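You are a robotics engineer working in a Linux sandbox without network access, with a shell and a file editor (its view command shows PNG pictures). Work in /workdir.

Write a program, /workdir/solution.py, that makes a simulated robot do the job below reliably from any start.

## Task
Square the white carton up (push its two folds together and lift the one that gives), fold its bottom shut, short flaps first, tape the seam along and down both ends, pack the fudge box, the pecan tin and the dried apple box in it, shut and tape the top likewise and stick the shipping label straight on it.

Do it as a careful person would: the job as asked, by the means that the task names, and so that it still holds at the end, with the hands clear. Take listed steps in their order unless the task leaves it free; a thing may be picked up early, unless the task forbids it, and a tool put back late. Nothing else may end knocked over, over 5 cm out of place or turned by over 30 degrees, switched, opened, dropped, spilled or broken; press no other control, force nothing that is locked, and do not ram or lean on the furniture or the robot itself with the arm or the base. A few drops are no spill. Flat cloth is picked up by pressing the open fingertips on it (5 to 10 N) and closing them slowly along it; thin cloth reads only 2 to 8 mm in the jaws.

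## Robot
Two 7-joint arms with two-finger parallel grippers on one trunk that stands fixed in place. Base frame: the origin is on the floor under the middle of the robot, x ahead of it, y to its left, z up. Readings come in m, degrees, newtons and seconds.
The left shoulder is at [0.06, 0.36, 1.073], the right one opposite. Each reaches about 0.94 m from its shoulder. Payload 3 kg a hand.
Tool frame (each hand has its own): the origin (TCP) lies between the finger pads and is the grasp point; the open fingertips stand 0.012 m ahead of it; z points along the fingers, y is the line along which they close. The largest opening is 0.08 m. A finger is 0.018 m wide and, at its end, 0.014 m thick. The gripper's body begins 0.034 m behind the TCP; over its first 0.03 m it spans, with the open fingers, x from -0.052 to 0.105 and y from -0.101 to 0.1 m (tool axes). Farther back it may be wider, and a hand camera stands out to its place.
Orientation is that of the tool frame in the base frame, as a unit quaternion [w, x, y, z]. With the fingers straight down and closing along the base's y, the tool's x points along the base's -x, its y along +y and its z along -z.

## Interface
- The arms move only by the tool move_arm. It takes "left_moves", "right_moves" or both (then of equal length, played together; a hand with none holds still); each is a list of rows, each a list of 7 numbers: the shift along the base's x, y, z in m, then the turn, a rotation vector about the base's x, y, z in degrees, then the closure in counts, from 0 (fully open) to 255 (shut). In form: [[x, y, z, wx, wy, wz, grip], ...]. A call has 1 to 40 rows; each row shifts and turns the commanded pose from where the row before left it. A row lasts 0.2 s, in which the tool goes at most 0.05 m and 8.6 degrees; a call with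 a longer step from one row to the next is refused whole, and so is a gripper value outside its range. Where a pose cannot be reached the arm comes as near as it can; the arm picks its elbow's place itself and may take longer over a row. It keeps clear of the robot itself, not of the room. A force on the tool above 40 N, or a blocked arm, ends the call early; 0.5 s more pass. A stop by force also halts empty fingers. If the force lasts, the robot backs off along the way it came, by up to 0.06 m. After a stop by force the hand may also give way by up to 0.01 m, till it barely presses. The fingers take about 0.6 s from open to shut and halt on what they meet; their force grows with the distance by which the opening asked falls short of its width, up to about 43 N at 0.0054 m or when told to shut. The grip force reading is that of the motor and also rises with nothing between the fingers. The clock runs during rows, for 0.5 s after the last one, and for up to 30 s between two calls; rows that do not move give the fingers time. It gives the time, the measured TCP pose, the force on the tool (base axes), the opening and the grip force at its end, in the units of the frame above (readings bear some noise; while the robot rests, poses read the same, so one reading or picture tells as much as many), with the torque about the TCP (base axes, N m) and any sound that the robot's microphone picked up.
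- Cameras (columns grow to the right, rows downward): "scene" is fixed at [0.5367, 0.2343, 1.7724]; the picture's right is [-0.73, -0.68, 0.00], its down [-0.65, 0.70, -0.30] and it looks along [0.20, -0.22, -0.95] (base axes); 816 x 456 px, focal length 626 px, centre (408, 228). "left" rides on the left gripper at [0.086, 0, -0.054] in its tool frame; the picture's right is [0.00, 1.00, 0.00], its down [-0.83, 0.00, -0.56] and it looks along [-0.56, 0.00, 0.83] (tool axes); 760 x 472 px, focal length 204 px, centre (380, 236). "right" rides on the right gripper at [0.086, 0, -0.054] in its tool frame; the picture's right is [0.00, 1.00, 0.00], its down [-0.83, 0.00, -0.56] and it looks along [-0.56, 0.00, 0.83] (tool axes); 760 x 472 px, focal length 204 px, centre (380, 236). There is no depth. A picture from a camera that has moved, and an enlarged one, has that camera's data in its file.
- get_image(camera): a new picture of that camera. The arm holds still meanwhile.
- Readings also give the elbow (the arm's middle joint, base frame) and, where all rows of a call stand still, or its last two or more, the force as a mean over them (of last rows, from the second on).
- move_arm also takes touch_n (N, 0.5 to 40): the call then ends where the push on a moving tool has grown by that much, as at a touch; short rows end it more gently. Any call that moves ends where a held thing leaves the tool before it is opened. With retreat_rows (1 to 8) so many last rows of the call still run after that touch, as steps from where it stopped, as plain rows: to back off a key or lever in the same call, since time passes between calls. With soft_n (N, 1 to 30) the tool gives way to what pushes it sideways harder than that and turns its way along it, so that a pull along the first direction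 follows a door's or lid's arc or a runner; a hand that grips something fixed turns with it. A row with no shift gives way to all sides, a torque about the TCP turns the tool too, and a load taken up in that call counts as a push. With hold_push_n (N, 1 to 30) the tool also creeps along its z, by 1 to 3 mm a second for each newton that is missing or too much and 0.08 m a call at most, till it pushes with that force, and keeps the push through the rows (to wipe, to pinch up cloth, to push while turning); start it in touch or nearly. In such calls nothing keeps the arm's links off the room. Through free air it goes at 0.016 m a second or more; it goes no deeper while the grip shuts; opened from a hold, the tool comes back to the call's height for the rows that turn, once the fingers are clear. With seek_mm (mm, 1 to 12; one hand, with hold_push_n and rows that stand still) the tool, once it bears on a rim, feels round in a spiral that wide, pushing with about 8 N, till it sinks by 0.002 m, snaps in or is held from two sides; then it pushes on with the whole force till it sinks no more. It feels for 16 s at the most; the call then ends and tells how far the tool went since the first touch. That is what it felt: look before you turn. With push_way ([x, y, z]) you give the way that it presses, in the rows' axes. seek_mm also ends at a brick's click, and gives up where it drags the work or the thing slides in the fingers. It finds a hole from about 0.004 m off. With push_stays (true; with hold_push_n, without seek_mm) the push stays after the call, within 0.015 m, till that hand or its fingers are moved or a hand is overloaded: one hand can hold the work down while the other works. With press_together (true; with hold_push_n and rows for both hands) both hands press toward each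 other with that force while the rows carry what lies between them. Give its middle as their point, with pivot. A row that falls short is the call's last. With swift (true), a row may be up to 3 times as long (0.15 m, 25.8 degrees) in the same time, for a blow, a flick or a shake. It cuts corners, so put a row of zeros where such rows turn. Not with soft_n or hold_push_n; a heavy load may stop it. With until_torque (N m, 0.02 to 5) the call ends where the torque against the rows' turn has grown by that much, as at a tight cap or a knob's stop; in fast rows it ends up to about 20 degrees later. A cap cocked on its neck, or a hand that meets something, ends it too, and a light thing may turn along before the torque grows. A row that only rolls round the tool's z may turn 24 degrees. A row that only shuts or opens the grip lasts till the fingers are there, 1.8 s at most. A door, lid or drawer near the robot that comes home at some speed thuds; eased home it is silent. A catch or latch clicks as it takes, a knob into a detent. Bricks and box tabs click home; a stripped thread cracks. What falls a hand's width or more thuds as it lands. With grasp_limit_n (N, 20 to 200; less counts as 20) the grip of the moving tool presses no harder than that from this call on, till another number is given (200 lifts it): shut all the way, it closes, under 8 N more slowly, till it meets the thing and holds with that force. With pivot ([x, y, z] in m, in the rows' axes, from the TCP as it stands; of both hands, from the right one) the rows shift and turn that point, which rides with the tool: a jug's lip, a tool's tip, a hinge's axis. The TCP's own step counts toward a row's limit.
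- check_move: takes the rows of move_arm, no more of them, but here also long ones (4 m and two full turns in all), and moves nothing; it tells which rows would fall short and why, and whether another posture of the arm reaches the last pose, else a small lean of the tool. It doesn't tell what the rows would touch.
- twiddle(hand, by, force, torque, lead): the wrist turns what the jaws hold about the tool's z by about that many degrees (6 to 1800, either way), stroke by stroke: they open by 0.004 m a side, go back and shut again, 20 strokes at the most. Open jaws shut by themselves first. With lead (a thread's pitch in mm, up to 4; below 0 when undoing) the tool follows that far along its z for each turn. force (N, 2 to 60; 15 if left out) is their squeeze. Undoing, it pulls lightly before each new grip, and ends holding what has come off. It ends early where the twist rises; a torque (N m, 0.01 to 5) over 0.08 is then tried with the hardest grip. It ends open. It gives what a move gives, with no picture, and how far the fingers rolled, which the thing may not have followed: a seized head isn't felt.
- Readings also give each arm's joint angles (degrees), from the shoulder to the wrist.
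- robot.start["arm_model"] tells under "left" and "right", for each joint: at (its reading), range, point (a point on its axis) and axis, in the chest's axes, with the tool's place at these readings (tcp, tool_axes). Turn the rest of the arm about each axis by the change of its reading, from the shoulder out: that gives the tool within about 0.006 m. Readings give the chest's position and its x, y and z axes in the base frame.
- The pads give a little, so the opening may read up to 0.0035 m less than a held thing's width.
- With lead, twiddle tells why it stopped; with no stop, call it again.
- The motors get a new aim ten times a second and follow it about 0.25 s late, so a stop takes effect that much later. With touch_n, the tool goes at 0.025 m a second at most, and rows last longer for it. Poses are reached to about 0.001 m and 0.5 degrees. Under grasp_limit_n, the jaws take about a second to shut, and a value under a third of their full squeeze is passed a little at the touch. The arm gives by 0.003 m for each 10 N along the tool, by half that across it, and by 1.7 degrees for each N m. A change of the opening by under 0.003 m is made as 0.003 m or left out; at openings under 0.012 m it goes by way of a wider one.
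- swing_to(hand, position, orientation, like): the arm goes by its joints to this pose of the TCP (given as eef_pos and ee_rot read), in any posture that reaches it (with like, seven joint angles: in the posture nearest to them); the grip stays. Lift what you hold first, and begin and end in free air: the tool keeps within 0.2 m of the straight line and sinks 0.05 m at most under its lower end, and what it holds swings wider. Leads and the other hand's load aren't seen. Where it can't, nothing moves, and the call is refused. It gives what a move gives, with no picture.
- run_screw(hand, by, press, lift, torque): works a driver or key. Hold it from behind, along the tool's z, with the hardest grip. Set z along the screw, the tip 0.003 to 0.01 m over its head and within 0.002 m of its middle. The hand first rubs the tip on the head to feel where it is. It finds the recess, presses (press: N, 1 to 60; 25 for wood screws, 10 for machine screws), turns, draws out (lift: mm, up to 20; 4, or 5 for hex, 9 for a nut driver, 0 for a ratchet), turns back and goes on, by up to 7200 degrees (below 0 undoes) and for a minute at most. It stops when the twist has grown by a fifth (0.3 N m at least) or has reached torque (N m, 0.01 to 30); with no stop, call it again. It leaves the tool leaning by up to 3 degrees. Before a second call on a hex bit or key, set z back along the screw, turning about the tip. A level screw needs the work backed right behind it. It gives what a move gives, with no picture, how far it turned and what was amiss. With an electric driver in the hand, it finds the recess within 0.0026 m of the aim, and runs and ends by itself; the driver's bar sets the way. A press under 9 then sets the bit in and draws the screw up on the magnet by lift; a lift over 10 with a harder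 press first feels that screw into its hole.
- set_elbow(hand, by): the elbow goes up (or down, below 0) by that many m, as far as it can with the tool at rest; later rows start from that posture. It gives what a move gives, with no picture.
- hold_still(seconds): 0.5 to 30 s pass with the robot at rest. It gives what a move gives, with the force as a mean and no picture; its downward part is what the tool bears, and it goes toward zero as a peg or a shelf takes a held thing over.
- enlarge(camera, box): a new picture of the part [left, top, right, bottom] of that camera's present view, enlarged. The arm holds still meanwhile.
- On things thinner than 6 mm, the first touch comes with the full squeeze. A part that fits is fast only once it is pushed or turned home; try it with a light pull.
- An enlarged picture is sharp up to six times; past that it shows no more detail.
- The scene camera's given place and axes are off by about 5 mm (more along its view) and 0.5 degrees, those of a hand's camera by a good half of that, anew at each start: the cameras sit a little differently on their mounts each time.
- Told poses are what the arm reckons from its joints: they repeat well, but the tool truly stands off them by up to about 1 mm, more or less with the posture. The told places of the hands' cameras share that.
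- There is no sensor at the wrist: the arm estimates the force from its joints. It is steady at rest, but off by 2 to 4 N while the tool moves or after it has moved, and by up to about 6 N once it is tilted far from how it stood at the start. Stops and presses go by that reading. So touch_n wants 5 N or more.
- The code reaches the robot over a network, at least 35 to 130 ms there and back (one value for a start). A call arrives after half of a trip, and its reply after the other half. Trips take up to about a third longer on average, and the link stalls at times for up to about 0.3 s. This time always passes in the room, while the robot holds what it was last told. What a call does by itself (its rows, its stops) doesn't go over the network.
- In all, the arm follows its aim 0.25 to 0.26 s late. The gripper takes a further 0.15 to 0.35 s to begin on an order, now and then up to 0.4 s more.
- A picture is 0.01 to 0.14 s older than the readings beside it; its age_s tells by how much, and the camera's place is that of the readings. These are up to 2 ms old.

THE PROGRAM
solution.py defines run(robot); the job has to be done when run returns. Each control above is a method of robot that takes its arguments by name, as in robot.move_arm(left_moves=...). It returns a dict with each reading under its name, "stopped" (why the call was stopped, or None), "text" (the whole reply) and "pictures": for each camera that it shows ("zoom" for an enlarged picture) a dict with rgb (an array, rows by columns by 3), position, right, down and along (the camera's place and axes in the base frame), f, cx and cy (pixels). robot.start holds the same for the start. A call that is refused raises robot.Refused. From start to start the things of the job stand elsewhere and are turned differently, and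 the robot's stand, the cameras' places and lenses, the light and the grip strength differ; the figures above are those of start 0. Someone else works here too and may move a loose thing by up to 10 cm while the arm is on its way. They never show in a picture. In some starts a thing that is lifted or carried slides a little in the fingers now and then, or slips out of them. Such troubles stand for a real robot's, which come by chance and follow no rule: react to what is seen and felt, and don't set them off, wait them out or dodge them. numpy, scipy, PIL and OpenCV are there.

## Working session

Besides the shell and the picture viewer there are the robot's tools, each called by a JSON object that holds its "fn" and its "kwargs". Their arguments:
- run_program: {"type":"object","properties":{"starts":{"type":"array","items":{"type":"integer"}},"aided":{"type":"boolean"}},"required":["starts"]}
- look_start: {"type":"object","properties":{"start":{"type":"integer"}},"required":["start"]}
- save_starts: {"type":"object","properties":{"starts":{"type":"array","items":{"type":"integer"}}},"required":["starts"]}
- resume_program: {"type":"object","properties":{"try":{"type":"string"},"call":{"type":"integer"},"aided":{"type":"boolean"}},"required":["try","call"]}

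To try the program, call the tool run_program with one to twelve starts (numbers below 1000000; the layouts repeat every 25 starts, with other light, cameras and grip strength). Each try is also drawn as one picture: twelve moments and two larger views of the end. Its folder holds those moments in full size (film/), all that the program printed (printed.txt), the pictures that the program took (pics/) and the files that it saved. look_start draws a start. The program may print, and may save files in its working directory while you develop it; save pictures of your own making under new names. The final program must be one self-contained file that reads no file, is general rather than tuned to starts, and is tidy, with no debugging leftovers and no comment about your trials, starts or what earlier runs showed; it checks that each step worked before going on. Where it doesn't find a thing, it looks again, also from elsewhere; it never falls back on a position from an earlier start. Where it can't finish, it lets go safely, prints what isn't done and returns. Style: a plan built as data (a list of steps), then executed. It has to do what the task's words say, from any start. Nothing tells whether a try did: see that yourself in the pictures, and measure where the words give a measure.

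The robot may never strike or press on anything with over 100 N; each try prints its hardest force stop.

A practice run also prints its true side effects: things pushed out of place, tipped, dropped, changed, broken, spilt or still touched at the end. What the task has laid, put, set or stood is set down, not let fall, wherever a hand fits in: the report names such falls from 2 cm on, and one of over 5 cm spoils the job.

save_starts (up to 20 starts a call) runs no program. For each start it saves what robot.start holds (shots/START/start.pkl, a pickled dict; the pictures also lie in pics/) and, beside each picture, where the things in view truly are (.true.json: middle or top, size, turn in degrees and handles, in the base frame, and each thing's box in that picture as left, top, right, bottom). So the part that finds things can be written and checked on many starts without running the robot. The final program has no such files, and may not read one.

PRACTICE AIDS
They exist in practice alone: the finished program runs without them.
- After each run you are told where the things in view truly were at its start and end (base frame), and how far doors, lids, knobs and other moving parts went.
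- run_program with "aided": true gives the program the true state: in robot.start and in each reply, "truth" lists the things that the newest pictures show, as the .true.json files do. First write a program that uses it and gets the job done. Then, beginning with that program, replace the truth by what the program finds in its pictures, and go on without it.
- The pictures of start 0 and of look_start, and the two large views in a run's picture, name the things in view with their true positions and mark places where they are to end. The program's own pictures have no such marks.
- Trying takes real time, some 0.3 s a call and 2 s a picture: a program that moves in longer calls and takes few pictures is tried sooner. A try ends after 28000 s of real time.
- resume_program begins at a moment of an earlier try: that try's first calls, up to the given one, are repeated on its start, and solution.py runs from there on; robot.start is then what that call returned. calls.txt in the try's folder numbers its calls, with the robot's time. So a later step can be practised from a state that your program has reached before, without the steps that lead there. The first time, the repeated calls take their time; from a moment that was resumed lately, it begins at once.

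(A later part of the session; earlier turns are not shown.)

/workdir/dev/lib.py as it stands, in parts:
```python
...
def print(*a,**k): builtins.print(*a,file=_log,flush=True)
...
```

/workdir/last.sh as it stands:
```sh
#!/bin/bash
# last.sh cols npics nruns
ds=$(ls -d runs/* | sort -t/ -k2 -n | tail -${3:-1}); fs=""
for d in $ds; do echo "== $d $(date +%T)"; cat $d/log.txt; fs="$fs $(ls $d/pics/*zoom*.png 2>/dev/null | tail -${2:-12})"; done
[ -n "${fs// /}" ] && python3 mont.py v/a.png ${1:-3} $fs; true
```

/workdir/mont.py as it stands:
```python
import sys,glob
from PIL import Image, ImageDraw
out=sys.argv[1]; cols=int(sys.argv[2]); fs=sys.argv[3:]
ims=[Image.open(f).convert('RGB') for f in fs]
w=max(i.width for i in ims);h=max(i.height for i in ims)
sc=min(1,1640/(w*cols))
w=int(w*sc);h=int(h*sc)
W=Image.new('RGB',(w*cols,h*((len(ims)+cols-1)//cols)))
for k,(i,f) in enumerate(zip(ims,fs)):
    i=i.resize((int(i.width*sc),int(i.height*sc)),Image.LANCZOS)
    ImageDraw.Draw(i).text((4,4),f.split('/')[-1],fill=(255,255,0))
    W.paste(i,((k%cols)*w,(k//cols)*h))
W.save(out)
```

```bash
cd /workdir; ./last.sh 3 9 1; python3 -c "
from PIL import Image
im=Image.open('v/a.png');print(im.size);im.resize((im.width*2//3,im.height*2//3)).save('v/a.png')"
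```

```text
== runs/043_start4 16:45:33
{'name': 'shipping label', 'centre': [0.822, -0.202, 0.815], 'size': [0.076, 0.114, 0.0], 'yaw': -97.0, 'tilt': 0, 'foot_top_z': [0.814, 0.816]} [ 0.7654 -0.1951  0.815 ]
[  20.1   42.    -9.5   99.2 -120.2   12.    49.4] [  1.   69.4  27.2  76.1 100.7  64.4  27.2]
[ 1.3  2.1 -0.9]
[-7.5 -1.5 18. ] 0.0044 {'name': 'shipping label', 'centre': [0.823, -0.202, 0.821], 'size': [0.076, 0.114, 0.0], 'yaw': -97.0, 'tilt': 0, 'foot_top_z': [0.815, 0.828]}
-0.01 [5.1 1.3 5.3] {'name': 'shipping label', 'centre': [0.788, -0.197, 0.849], 'size': [0.076, 0.114, 0.0], 'yaw': -97.0, 'tilt': 86, 'foot_top_z': [0.815, 0.884]} 
-0.04 [ 2.9  2.1 -0.6] {'name': 'shipping label', 'centre': [0.78, -0.196, 0.839], 'size': [0.076, 0.114, 0.0], 'yaw': -97.0, 'tilt': 23, 'foot_top_z': [0.815, 0.862]} 
-0.08 [ 1.8  3.2 -1.4] {'name': 'shipping label', 'centre': [0.727, -0.19, 0.858], 'size': [0.076, 0.114, 0.0], 'yaw': -97.0, 'tilt': 53, 'foot_top_z': [0.814, 0.902]} 
-0.1 [ 2.1  0.7 -2.4] {'name': 'shipping label', 'centre': [0.707, -0.188, 0.888], 'size': [0.076, 0.114, 0.0], 'yaw': -97.0, 'tilt': 53, 'foot_top_z': [0.844, 0.932]} 
{'name': 'shipping label', 'centre': [0.674, -0.17, 0.862], 'size': [0.076, 0.114, 0.0], 'yaw': -51.0, 'tilt': 77, 'foot_top_z': [0.803, 0.922]}
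(1638, 1017)
```

View /workdir/v/a.png

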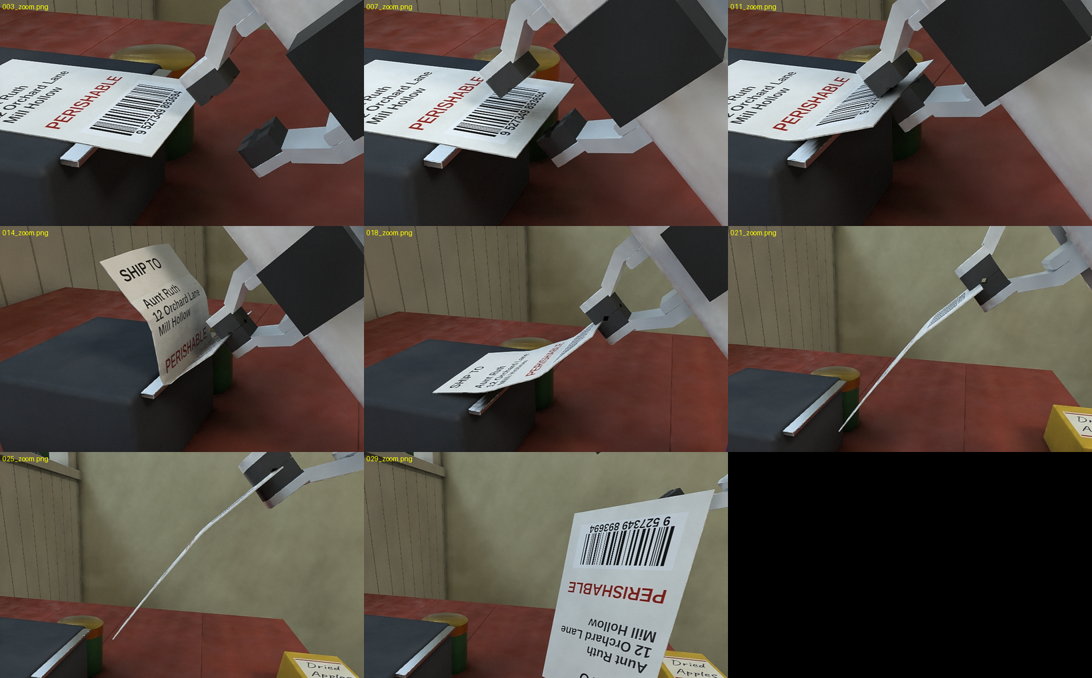

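```bash
cd /workdir && ls && cat dev/lib.py
```

```text
__pycache__
dev
devk.py
devu.py
last.sh
lay.py
mk.sh
mont.py
pics
runs
shots
solution.py
start0
tab.py
v
import numpy as np, json, math
from scipy.spatial.transform import Rotation as Rot
np.set_printoptions(precision=4,suppress=True,linewidth=160)
X,Y,Z=np.eye(3)
TZ=0.74
def unit(v): v=np.asarray(v,float);return v/np.linalg.norm(v)
def q2R(q): return Rot.from_quat([q[1],q[2],q[3],q[0]]).as_matrix()
def R2q(R): q=Rot.from_matrix(R).as_quat();return [float(q[3]),float(q[0]),float(q[1]),float(q[2])]
def rot(axis,deg): return Rot.from_rotvec(unit(axis)*np.radians(deg)).as_matrix()
def rv(R): return Rot.from_matrix(R).as_rotvec(degrees=True)
def tool(z,cam):
    z=unit(z);x=np.asarray(cam,float);x=unit(x-z*(x@z));return np.column_stack([x,np.cross(z,x),z])
DOWN=tool(-Z,-X)
def G(w): return float(np.clip(255*(1-w/0.08),0,255))
def proj(pic,p):
    d=np.array(p)-pic['position'];z=d@pic['along']
    return pic['cx']+pic['f']*(d@pic['right'])/z,pic['cy']+pic['f']*(d@pic['down'])/z
MODEL={'left': {'at': [12.37, -9.96, 6.52, 143.21, 1.65, 46.58, 17.62], 'range': [[-164.0, 164.0], [-99.0, 99.0], [-164.0, 164.0], [6.0, 174.0], [-164.0, 164.0], [-33.0, 179.0], [-209.0, 119.0]], 'point': [[0.06, 0.36, 0.0], [0.06, 0.36, 0.0], [0.0066, 0.3717, 0.3112], [0.0835, 0.3453, 0.3254], [0.4028, 0.2408, 0.122], [0.4028, 0.2408, 0.122], [0.4869, 0.2139, 0.0152]], 'axis': [[0.0, 0.0, -1.0], [0.2142, 0.9768, 0.0], [0.1689, -0.037, -0.9849], [0.3221, 0.9465, 0.0196], [-0.6931, 0.2216, 0.6859], [0.3033, 0.9529, -0.0013], [-0.0014, 0.0019, 1.0]], 'slides': [False, False, False, False, False, False, False], 'tcp': [0.487, 0.2137, -0.0848], 'tool_axes': [[-1.0, 0.0007, -0.0014], [0.0007, 1.0, -0.0019], [0.0014, -0.0019, -1.0]]}, 'right': {'at': [9.7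, -14.13, 7.4, 135.96, 2.13, 58.09, 15.73], 'range': [[-164.0, 164.0], [-99.0, 99.0], [-164.0, 164.0], [6.0, 174.0], [-164.0, 164.0], [-33.0, 179.0], [-209.0, 119.0]], 'point': [[0.06, -0.36, 0.0], [0.06, -0.36, 0.0], [-0.016, -0.373, 0.3064], [0.0604, -0.3492, 0.3264], [0.4152, -0.2459, 0.1933], [0.4152, -0.2459, 0.1933], [0.4999, -0.222, 0.0863]], 'axis': [[0.0, 0.0, 1.0], [-0.1685, 0.9857, 0.0], [-0.2406, -0.0411, 0.9698], [-0.2902, 0.9565, -0.0314], [0.8168, 0.2304, -0.5288], [-0.2714, 0.9625, 0.0002], [-0.0003, 0.0001, -1.0]], 'slides': [False, False, False, False, False, False, False], 'tcp': [0.4998, -0.222, -0.0137], 'tool_axes': [[-1.0, -0.0003, 0.0003], [-0.0003, 1.0, 0.0001], [-0.0003, 0.0001, -1.0]]}}
class Arm:
    def __init__(s,m,chest,axes):
        A=np.array(axes,float).T;c=np.array(chest,float)
        s.at=np.radians(m['at']);s.lo,s.hi=np.radians(np.array(m['range'],float)).T
        s.pt=np.array(m['point'])@A.T+c;ax=np.array(m['axis'])@A.T;s.ax=ax/np.linalg.norm(ax,axis=1)[:,None]
        s.tcp=A@np.array(m['tcp'])+c;U,_,Vt=np.linalg.svd(A@np.array(m['tool_axes']).T);s.R=U@Vt
        s.K=np.array([[[0,-a[2],a[1]],[a[2],0,-a[0]],[-a[1],a[0],0]] for a in s.ax]);s.K2=s.K@s.K
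    def fk(s,q):
        d=q-s.at;E=np.eye(3)+np.sin(d)[:,None,None]*s.K+(1-np.cos(d))[:,None,None]*s.K2
        R=np.eye(3);t=np.zeros(3);P=np.empty((7,3));A=np.empty((7,3))
        for i in range(7):
            P[i]=R@s.pt[i]+t;A[i]=R@s.ax[i];R=R@E[i];t=P[i]-R@s.pt[i]
        return R@s.tcp+t,R@s.R,P,A
    def ik(s,p,R,q,iters=60,margin=0.03):
        q=np.array(q,float)
        for _ in range(iters):
            p1,R1,P,A=s.fk(q);e=np.r_[p-p1,0.3*np.radians(rv(R@R1.T))]
            n=np.linalg.norm(e)
            if n<3e-4: break
            J=np.vstack([np.cross(A,p1-P).T,0.3*A.T])
            if n>0.08: e=e*0.08/n
            dq=J.T@np.linalg.solve(J@J.T+4e-4*np.eye(6),e)
            stuck=((q<=s.lo+margin)&(dq<0))|((q>=s.hi-margin)&(dq>0))
            if stuck.any():
                J[:,stuck]=0;dq=J.T@np.linalg.solve(J@J.T+4e-4*np.eye(6),e)
            q=np.clip(q+dq,s.lo+margin,s.hi-margin)
        return q,n
    def follow(s,q,poses):
        worst=0
        for p,R in poses:
            q=np.array(q);q[2]*=0.9
            q,n=s.ik(p,R,q,25);worst=max(worst,n)
        return q,worst
def arc(p0,R0,p1,R1,extra,step=.04,turn=8.):
    a=np.cross(R0[:,2],R1[:,2]);ang=math.degrees(math.atan2(np.linalg.norm(a),R0[:,2]@R1[:,2]));a=unit(a) if ang>1e-3 else X
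    tw=rv((rot(a,ang)@R0).T@R1)[2]
    if extra: tw-=360*np.sign(tw)
    n=int(max(np.linalg.norm(p1-p0)/step,math.hypot(ang,tw)/turn))+1
    return [(p0+(p1-p0)*k/n,rot(a,ang*k/n)@R0@rot(Z,tw*k/n)) for k in range(1,n+1)]

class Rig:
    def __init__(s,robot,grip=(0,0)):
        s.robot=robot;s.r=robot.start;s.grip={'left':grip[0],'right':grip[1]};s.T={};s.cmd={};s.note(s.r);s.sync();s.n=0
        M=robot.start.get('arm_model') or MODEL;s.arm={h:Arm(M[h],[0,0,1.073],np.eye(3)) for h in M}
    def pose(s,h): return np.array(s.r[h+'_eef_pos']),q2R(s.r[h+'_ee_rot'])
    def sync(s):
        for h in('left','right'): s.cmd[h]=s.pose(h)
    def note(s,r):
        if 'left_eef_pos' in r: s.r=r
        s.seen=set()
        for t in r.get('truth',[]) or []: s.T[t['name']]=t;s.seen.add(t['name'])
    def F(s,h): return np.array(s.r[h+'_force'])
    def go(s,left=None,right=None,v=0.04,w=8,**kw):
        """left/right: waypoint or list of waypoints (p,R[,grip]); both lists equally long"""
        W={h:([x] if isinstance(x,tuple) else list(x)) for h,x in(('left',left),('right',right)) if x is not None}
        n=max(len(x) for x in W.values());rows={h:[] for h in W};cur={h:s.cmd[h] for h in W}
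        for i in range(n):
            d={};k=1
            for h in W:
                wp=W[h][min(i,len(W[h])-1)]
                p=cur[h][0] if wp[0] is None else np.array(wp[0],float);R=cur[h][1] if wp[1] is None else wp[1]
                if len(wp)>2: s.grip[h]=wp[2]
                d[h]=(p-cur[h][0],rv(R@cur[h][1].T));cur[h]=(p,R)
                k=max(k,math.ceil(np.linalg.norm(d[h][0])/v-1e-6),math.ceil(np.linalg.norm(d[h][1])/w-1e-6))
            for h in W: rows[h]+=[[*map(float,d[h][0]/k),*map(float,d[h][1]/k),float(s.grip[h])]]*k
        m=len(next(iter(rows.values())))
        for a in range(0,m,40):
            r=s.robot.move_arm(**{h+'_moves':rows[h][a:a+40] for h in W},**kw);s.note(r);s.n+=1
            if r['stopped']:
                print('  STOP:',r['stopped']);s.sync();return False
        s.cmd.update(cur)
        for h in W:
            e=s.pose(h)[0]-cur[h][0]
            if np.linalg.norm(e)>0.02: print('  off',h,e,rv(s.pose(h)[1]@cur[h][1].T),J(s,h),repr(r['text'].split('clock')[0]));s.cmd[h]=s.pose(h)
        if any(k in kw for k in('hold_push_n','soft_n')): s.sync()
        return True
    def route(s,h,wps):
        q=np.radians(s.r[h+'_joint angles']);p0,R0=s.cmd[h];out=[]
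        for wp in wps:
            p=p0 if wp[0] is None else np.array(wp[0],float);R=R0 if wp[1] is None else wp[1];best=None
            for extra in(0,1):
                ps=arc(p0,R0,p,R,extra);q1,e=s.arm[h].follow(q,ps)
                c=e*1000+extra*2+max(0,abs(math.degrees(q1[6])+45)-150)*.3+abs(math.degrees(q1[2]))*.03
                if best is None or c<best[0]: best=(c,ps,q1,e)
                if c<2: break
            if best[3]>.003: print('  route doubtful',h,p,round(best[3],3),np.degrees(best[2]).round())
            out+=[x+tuple(wp[2:]) for x in best[1]];q=best[2];p0,R0=p,R
        return out
    def fly(s,left=None,right=None):
        W={h:s.route(h,[x] if isinstance(x,tuple) else x) for h,x in(('left',left),('right',right)) if x is not None}
        return s.go(**W,v=.049,w=8.5)
    def swing(s,h,p,R,like=None):
        kw={} if like is None else {'like':list(map(float,like))}
        r=s.robot.swing_to(hand=h,position=list(map(float,p)),orientation=R2q(R),**kw);s.note(r);s.cmd[h]=(np.array(p),R)
    def wait(s,t): s.note(s.robot.hold_still(seconds=t))
    def pic(s,cam): r=s.robot.get_image(camera=cam);s.note(r);return r['pictures'][cam]
    def zoom(s,p,half=0.25,cam='scene'):
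        pic=s.robot.start['pictures'].get(cam) if cam=='scene' and 'scene' in s.robot.start['pictures'] else None
        if pic is None:
            pic=getattr(s,'sc',None) if cam=='scene' else None
            if pic is None:
                pic=s.pic(cam)
                if cam=='scene': s.sc=pic
        u,v=proj(pic,p);w=pic['f']*half/((np.array(p)-pic['position'])@pic['along']);H,Wd=pic['rgb'].shape[:2];h=w*H/Wd
        w=min(w,Wd/2);h=min(h,H/2);u=np.clip(u,w,Wd-w);v=np.clip(v,h,H-h)
        r=s.robot.enlarge(camera=cam,box=[int(u-w),int(v-h),int(u+w),int(v+h)]);s.note(r);return r['pictures']['zoom']
    def show(s,tag=''):
        a=' '.join(f"{n[13:].replace('bottom','B').replace('top','T').replace(' flap','').replace(' ','')}={t['now']:.0f}" for n,t in sorted(s.T.items()) if 'now' in t and n in s.seen)
        c=s.T.get('white carton inside') if 'white carton inside' in s.seen else None
        print(f"[{s.r['clock']:.0f}s] {tag}: {a} | in {c and (c['top'],c['yaw'])} | FL {s.F('left')} FR {s.F('right')}")
import builtins,sys
_log=open('log.txt','w')
def print(*a,**k): builtins.print(*a,file=_log,flush=True)
def run(robot):
    try: main(robot)
    except Exception:
        import traceback;print(traceback.format_exc());builtins.print('EXC')
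def wall(g):
    t=g.T
    for n,f in(('white carton left wall',0),('white carton right wall',0),('white carton back wall',1)):
        if n in g.seen: return round(180-t[n]['now'] if f else t[n]['now'],1)
def frame0(g):
    t=g.T['white carton inside'];a=np.radians(t['yaw']);u=-np.array([np.cos(a),np.sin(a),0]);v=np.cross(u,Z)
    C=np.array(t['top'])+v*0.044;C[2]=TZ
    return u,v,lambda a,b,c:C+a*u+b*v+c*Z
def cs(d): return math.cos(math.radians(d))
def sn(d): return math.sin(math.radians(d))
def J(g,h): return np.array(g.r[h+'_joint angles'])
def gun_tool(a,c,s=45):   # tool orientation for gun axes a, c
    return tool(a*sn(s)-c*cs(s),a*cs(s)+c*sn(s))
CAMP=np.array([.086,0,-.054]);CAMA=unit([-.5625,0,.8268])
def view(eye,at,up=Z):
    al=unit(np.array(at)-np.array(eye));xx=unit(np.array(up)-al*(np.array(up)@al))
    z=al*CAMA[2]+xx*(-CAMA[0]);R=tool(z,xx);return (np.array(eye)-R@CAMP,R)
```

```bash
cd /workdir && cat dev/st.py && cat mk.sh last.sh && cat devu.py devk.py && cat v/geo.py
```

```text
def tipx(p,s,t,u,rho=0,e=None,w=.03):
    """hand on side s (+1 left,-1 right) leaning out by t; tip edge e at p"""
    R=rot(u,rho)@tool(-Z*cs(t)-s*u*sn(t),-s*u);return (p-R@np.array([.009 if e is None else e,0,.012]),R,G(w))
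def dump(g,names=None):
    for n,t in sorted(g.T.items()):
        if n in g.seen and 'carton' in n and(names is None or any(k in n for k in names)): print('   ',n[13:],t.get('centre',t.get('top')),t.get('now'),t.get('axis',t.get('yaw')),t.get('pivot',''))
def turn(g,c,u,h0,h1,off,c1=None,t=65,r0=-55,w=.036):
    """c: centre on the table; half extents: h0 up now, h1 along v now; off=(v,z) of the grip from the centre"""
    v=np.cross(u,Z);c1=c if c1 is None else c1
    def at(rho,d,lift=0):
        cc=c+(c1-c)*rho/90+Z*(h1*sn(rho)+h0*cs(rho)+lift);o=rot(u,rho)@(v*off[0]+Z*off[1])
        return [tipx(cc+o+s*u*(.1135-d),s,t,u,rho+r0,w=w) for s in(1,-1)]
    return at
def both(g,ps,**kw): return g.go(left=[p[0] for p in ps],right=[p[1] for p in ps],**kw)
def press(p,n,R,w,f=0):
    """pose in which the finger tips (f=0 both, +-1 one) touch the plane through p with outward normal n"""
    ys=[sg*(w/2+k) for sg in((1,-1) if f==0 else (f,)) for k in(0,.014)]
    c=np.array([[x,y,.0115] for x in(-.009,.009) for y in ys])@R.T;m=c.mean(0)
    return (p-m+n*(m@n-(c@n).min()),R,G(w))
def lean(s,t,u,rho=0): return rot(u,rho)@tool(-Z*cs(t)-s*u*sn(t),-s*u)
def box(g):
    l,r=[np.array(g.T[f'white carton {n} wall']['centre']) for n in('left','right')]
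    u=l-r;u[2]=0;u=unit(u);u*=np.sign(u[1]);C=(l+r)/2;C[2]=TZ;v=np.cross(u,Z)
    return u,v,lambda a,b,c:C+a*u+b*v+c*Z
def where(g):
    u,v,P=box(g);print('      at',P(0,0,0)[:2],round(math.degrees(math.atan2(-u[0],u[1])),1))
def edge(p,R,e,w,f=0):
    """pose with the tip's edge x=e of finger f (0: between both) at p"""
    return (p-R@np.array([e,f*(w/2+.007),.0115]),R,G(w))
def short(g,H,pre=58):
    u,v,P=box(g)
    def sf(s,a,back=0,r=.036,t=70,w=.05):
        d=Z*cs(a)-s*u*sn(a);n=s*u*cs(a)+Z*sn(a);R=lean(s,t,u)
        p,_,k=edge(P(s*.11,0,H-.003)+d*r+n*(.0035+back),R,-.009,w)
        return (p+n*max(0,-.018*(R[:,0]@n)),R,k)
    both(g,[[tipx(P(s*.15,0,H+.03),s,70,u) for s in(1,-1)],[sf(1,pre,.015),sf(-1,0,.012)]],v=.03)
    if pre: g.go(left=[sf(1,b) for b in np.linspace(pre,105,6)]+[sf(1,105,-.007)],v=.006);g.show('left down');where(g)
    A=np.linspace(0,105,15)
    g.go(left=None if pre else [sf(1,b) for b in A],right=[sf(-1,b) for b in A]+[sf(-1,105,-.006)],v=.006);g.show('right down');where(g)
    u,v,P=box(g)
    Rb=rot(u,18)@tool(-Z,-v)
    g.go(left=[sf(1,b,.004) for b in(90,60)]+[tipx(P(.13,0,H+.09),1,50,u)],v=.02)
    at=lambda a,z:edge(P(a,.005,H+z),Rb,-.009,.08)
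    g.fly(left=[at(.07,.1),at(.02,.06)]);print(J(g,'left'))
    g.go(left=[at(.016,.04),at(.004,.015),at(0,-.004)],v=.008);g.show('left holds');where(g);g.zoom(P(0,0,H),.25)
    u,v,P=box(g)
    g.go(right=[sf(-1,90,.01),tipx(P(-.15,-.02,H+.045),-1,75,u,w=.05)],v=.02)
def long(g,H):
    u,v,P=box(g)
    def pin(s,a,w,out=0,r=.058):
        Q=rot(u,-s*a);R=Q@lean(s,85,u)
        return (P(s*(.096+out),s*.075,H+.0005)+Q@(Z*r+s*v*.00175),R,G(w))
    g.go(right=[pin(-1,0,.05,.05),pin(-1,0,.05)],v=.02);g.go(right=pin(-1,0,0));g.show('near pinched');print(g.r['right_gripper_width'],g.r['right_grasp_force'],J(g,'right'));where(g)
    g.go(right=[pin(-1,a,0) for a in range(5,41,5)],v=.01,w=5);g.show('near 40');where(g);g.zoom(P(0,0,H),.25)
    p,R=g.cmd['left']
    g.go(left=[(p-R[:,2]*.11,R,G(.05))],v=.03);g.show('left up')
    g.go(right=[pin(-1,a,0) for a in range(45,76,5)],v=.01,w=5);g.show('near 75');where(g)
    u,v,P=box(g)
    g.fly(left=[tipx(P(.17,.05,H+.13),1,60,u,w=.05),pin(1,0,.05,.05)]);g.go(left=pin(1,0,.05),v=.02);g.go(left=pin(1,0,0));g.show('far pinched');print(g.r['left_gripper_width'],J(g,'left'));where(g)
    g.go(left=[pin(1,a,0) for a in range(5,76,5)],v=.01,w=5);g.show('far 75');where(g);g.zoom(P(0,0,H),.25)
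    both(g,[[pin(s,a,0) for s in(1,-1)] for a in(65,55,42)],v=.015)
    both(g,[[pin(s,42,.03) for s in(1,-1)]]);both(g,[[pin(s,42,.03,.05) for s in(1,-1)]],v=.015);g.show('free');where(g)
def hold(g,H,s=-1,a=.085,t=55):
    h='left' if s>0 else 'right';u,v,P=box(g);R=lean(s,t,u);r=.066
    at=lambda z,w,o=0:edge(P(s*(a+o),0,H+z),R,-.009,w)
    g.go(**{h:[at(.09,.08,.05),at(.075,.08)]},v=.03);g.go(**{h:at(.056,.08)},v=.008)
    A=list(range(38,91,4))
    g.go(**{h:[at(r*cs(b)+.0035*sn(b),2*(.075-r*sn(min(90,b+6))+.0035*cs(b+6))) for b in A]+[at(-.001,.018)]},v=.003);g.show('holds');where(g)
ROLL=np.array([.235,-.034,0])
def take_gun(g,s=35,a0=.035):
    g.fly(left=(np.array([.5,.52,1.1]),DOWN));g.pic('left');t=g.T['blue tape gun'];print(t)
    a=rot(Z,t['yaw'])@X;H=np.array(t['handles'][0])+a*a0-Z*.002;R=gun_tool(a,Z,s)
    g.fly(left=[(H+Z*.2-a*.05,tool(-Z,a),0),(H-R[:,2]*.1,R)]);print(J(g,'left'))
    g.go(left=(H,R),v=.02);g.go(left=(None,None,255));g.wait(.5);print(g.r['left_gripper_width'],g.r['left_grasp_force'])
    g.go(left=(H+Z*.3,R),v=.03);g.pic('left');print(g.T['blue tape gun'],H+Z*.3)
def gunp(p,T,lam,s=35,a0=.035):
    a=-Z*cs(lam)-T*sn(lam);b=-T*cs(lam)+Z*sn(lam);c=np.cross(a,b)
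    return (p-a*(ROLL[0]-a0)-b*ROLL[1]-c*.002,gun_tool(a,c,s))
#!/bin/bash
cat dev/lib.py "$@" > solution.py && python3 -m py_compile solution.py
#!/bin/bash
# last.sh cols npics nruns
ds=$(ls -d runs/* | sort -t/ -k2 -n | tail -${3:-1}); fs=""
for d in $ds; do echo "== $d $(date +%T)"; cat $d/log.txt; fs="$fs $(ls $d/pics/*zoom*.png 2>/dev/null | tail -${2:-12})"; done
[ -n "${fs// /}" ] && python3 mont.py v/a.png ${1:-3} $fs; true
import json,numpy as np,cv2
from PIL import Image
def load(f):
    p=json.load(open(f.replace('.png','.json')))
    for k in('position','right','down','along'): p[k]=np.array(p[k])
    p['rgb']=np.array(Image.open(f).convert('RGB'));return p
def ray(p,u,v):
    d=p['along']+(u-p['cx'])/p['f']*p['right']+(v-p['cy'])/p['f']*p['down'];return d/np.linalg.norm(d)
def onz(p,u,v,z):
    d=ray(p,u,v);return p['position']+d*(z-p['position'][2])/d[2]
def tri(obs):
    A=np.zeros((3,3));b=np.zeros(3)
    for p,u,v in obs:
        d=ray(p,u,v);M=np.eye(3)-np.outer(d,d);A+=M;b+=M@p['position']
    x=np.linalg.solve(A,b)
    return x,[round(float(np.linalg.norm(np.cross(x-p['position'],ray(p,u,v)))),4) for p,u,v in obs]
def ortho(p,z,x0,x1,y0,y1,res):
    xs=np.arange(x1,x0,-res);ys=np.arange(y1,y0,-res)
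    X,Y=np.meshgrid(xs,ys,indexing='ij')
    d=np.stack([X,Y,np.full_like(X,z)],-1)-p['position'];zz=d@p['along']
    u=p['cx']+p['f']*(d@p['right'])/zz;v=p['cy']+p['f']*(d@p['down'])/zz
    return cv2.remap(p['rgb'],(u-0.5).astype('f4'),(v-0.5).astype('f4'),cv2.INTER_LINEAR)
exec(open('dev/lib.py').read().split('import builtins')[0])
import pickle
def cs(d): return math.cos(math.radians(d))
def sn(d): return math.sin(math.radians(d))
S=pickle.load(open('shots/0/start.pkl','rb'))
ARM={h:Arm(S['arm_model'][h],S['chest position'],S['chest axes']) for h in('left','right')}
def path(h,wps,q=None,show=True):
    A=ARM[h];q=A.at if q is None else q;p0,R0=A.fk(q)[:2]
    for p,R in wps:
        w=rv(R@R0.T);k=int(max(np.linalg.norm(p-p0)/.04,np.linalg.norm(w)/10))+1;worst=0
        for i in range(1,k+1):
            q,n=A.ik(p0+(p-p0)*i/k,Rot.from_rotvec(w*i/k,degrees=True).as_matrix()@R0,q);worst=max(worst,n)
        p0,R0=p,R
        if show: print(np.degrees(q).round(),round(worst,4),'elbow',A.fk(q)[2][3].round(2))
    return q
exec(open('devk.py').read())
def gun_tool(a,c,s=45): return tool(a*sn(s)-c*cs(s),a*cs(s)+c*sn(s))
exec(open('dev/st.py').read())
def hand_boxes(w):
    B=[((-.032,.032),(-.103,.103),(-.11,-.037)),((-.052,-.028),(-.016,.016),(-.083,-.048)),((.072,.112),(-.016,.016),(-.088,-.05)),((.03,.08),(-.006,.006),(-.1,-.07)),((-.044,.044),(-.044,.044),(-.2,-.11)),((-.03,.03),(.04,.09),(-.16,-.115))]
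    for s in(1,-1): B+=[((-.009,.009),sorted((s*w/2,s*(w/2+.014))),(-.008,.0115)),((-.01,.01),sorted((s*(w/2+.005),s*(w/2+.025))),(-.04,-.02))]
    return np.array(B,float)
def pts(B,d=.02):
    o=[]
    for b in B:
        g=np.meshgrid(*[np.linspace(l,h,int((h-l)/d)+2) for l,h in b]);o.append(np.stack(g,-1).reshape(-1,3))
    return np.vstack(o)
def dist(P,B):
    c=B.mean(2);h=(B[:,:,1]-B[:,:,0])/2;q=np.abs(P[:,None]-c)-h
    return (np.linalg.norm(np.maximum(q,0),axis=2)+np.minimum(q.max(2),0)).min()
GUN=np.array([((-.0625,.07),(-.011,.011),(-.017,.017)),((.073,.179),(-.026,.08),(-.029,.029)),((.17,.247),(-.046,.0),(-.029,.029))])
H=.176;C=np.array([.675,.15,TZ]);u=Y;v=X;P=lambda a,b,c:C+a*u+b*v+c*Z
CART=np.array([((-.0785,.0785),(-.1135,.1135),(0,H+.0035))])
def gunframe(p,lam):
    a=-Z*cs(lam)-u*sn(lam);b=-u*cs(lam)+Z*sn(lam);Rg=np.column_stack([a,b,np.cross(a,b)]);return p-Rg@ROLL,Rg
HP=pts(hand_boxes(0));body=pts(hand_boxes(0)[:6]);tips=pts(hand_boxes(0)[6:])
res=[]
for s,a0 in((45,-.005),):
 for psi in(45,60,75,90):
  for t in(50,65,80):
   for roll in(-120,-90,-60,-45,-30,0,30,60,90,120,150,180):
    for tu,tv in((-.085,-.05),(-.06,-.05)):
     R=rot(Z,psi-90)@lean(-1,t,Y)@rot(Z,roll);T=tips@R.T;k=T[:,2].argmin();p=P(tu,tv,H+.0035)-T[k]
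     W=HP@R.T+p;dc=dist(body@R.T+p-C,CART);dg=dl=1
     for a,z,lam in((-.1255,-.045,-5),(-.1255,0,-5),(-.11,.015,5),(-.06,.015,15),(0,.015,20)):
        o,Rg=gunframe(P(a,0,H+z),lam);dg=min(dg,dist((W-o)@Rg,GUN))
        pl,Rl=gunp(P(a,0,H+z),u,lam,s,a0);dl=min(dl,dist((W-pl)@Rl,hand_boxes(.022)))
     res.append((min(dc+.005,dg+.005,dl-.04),psi,t,roll,tu,round(dc,3),round(dg,3),round(dl,3)))
for r in sorted(res,reverse=True)[:25]: print(np.round(r,3))
```

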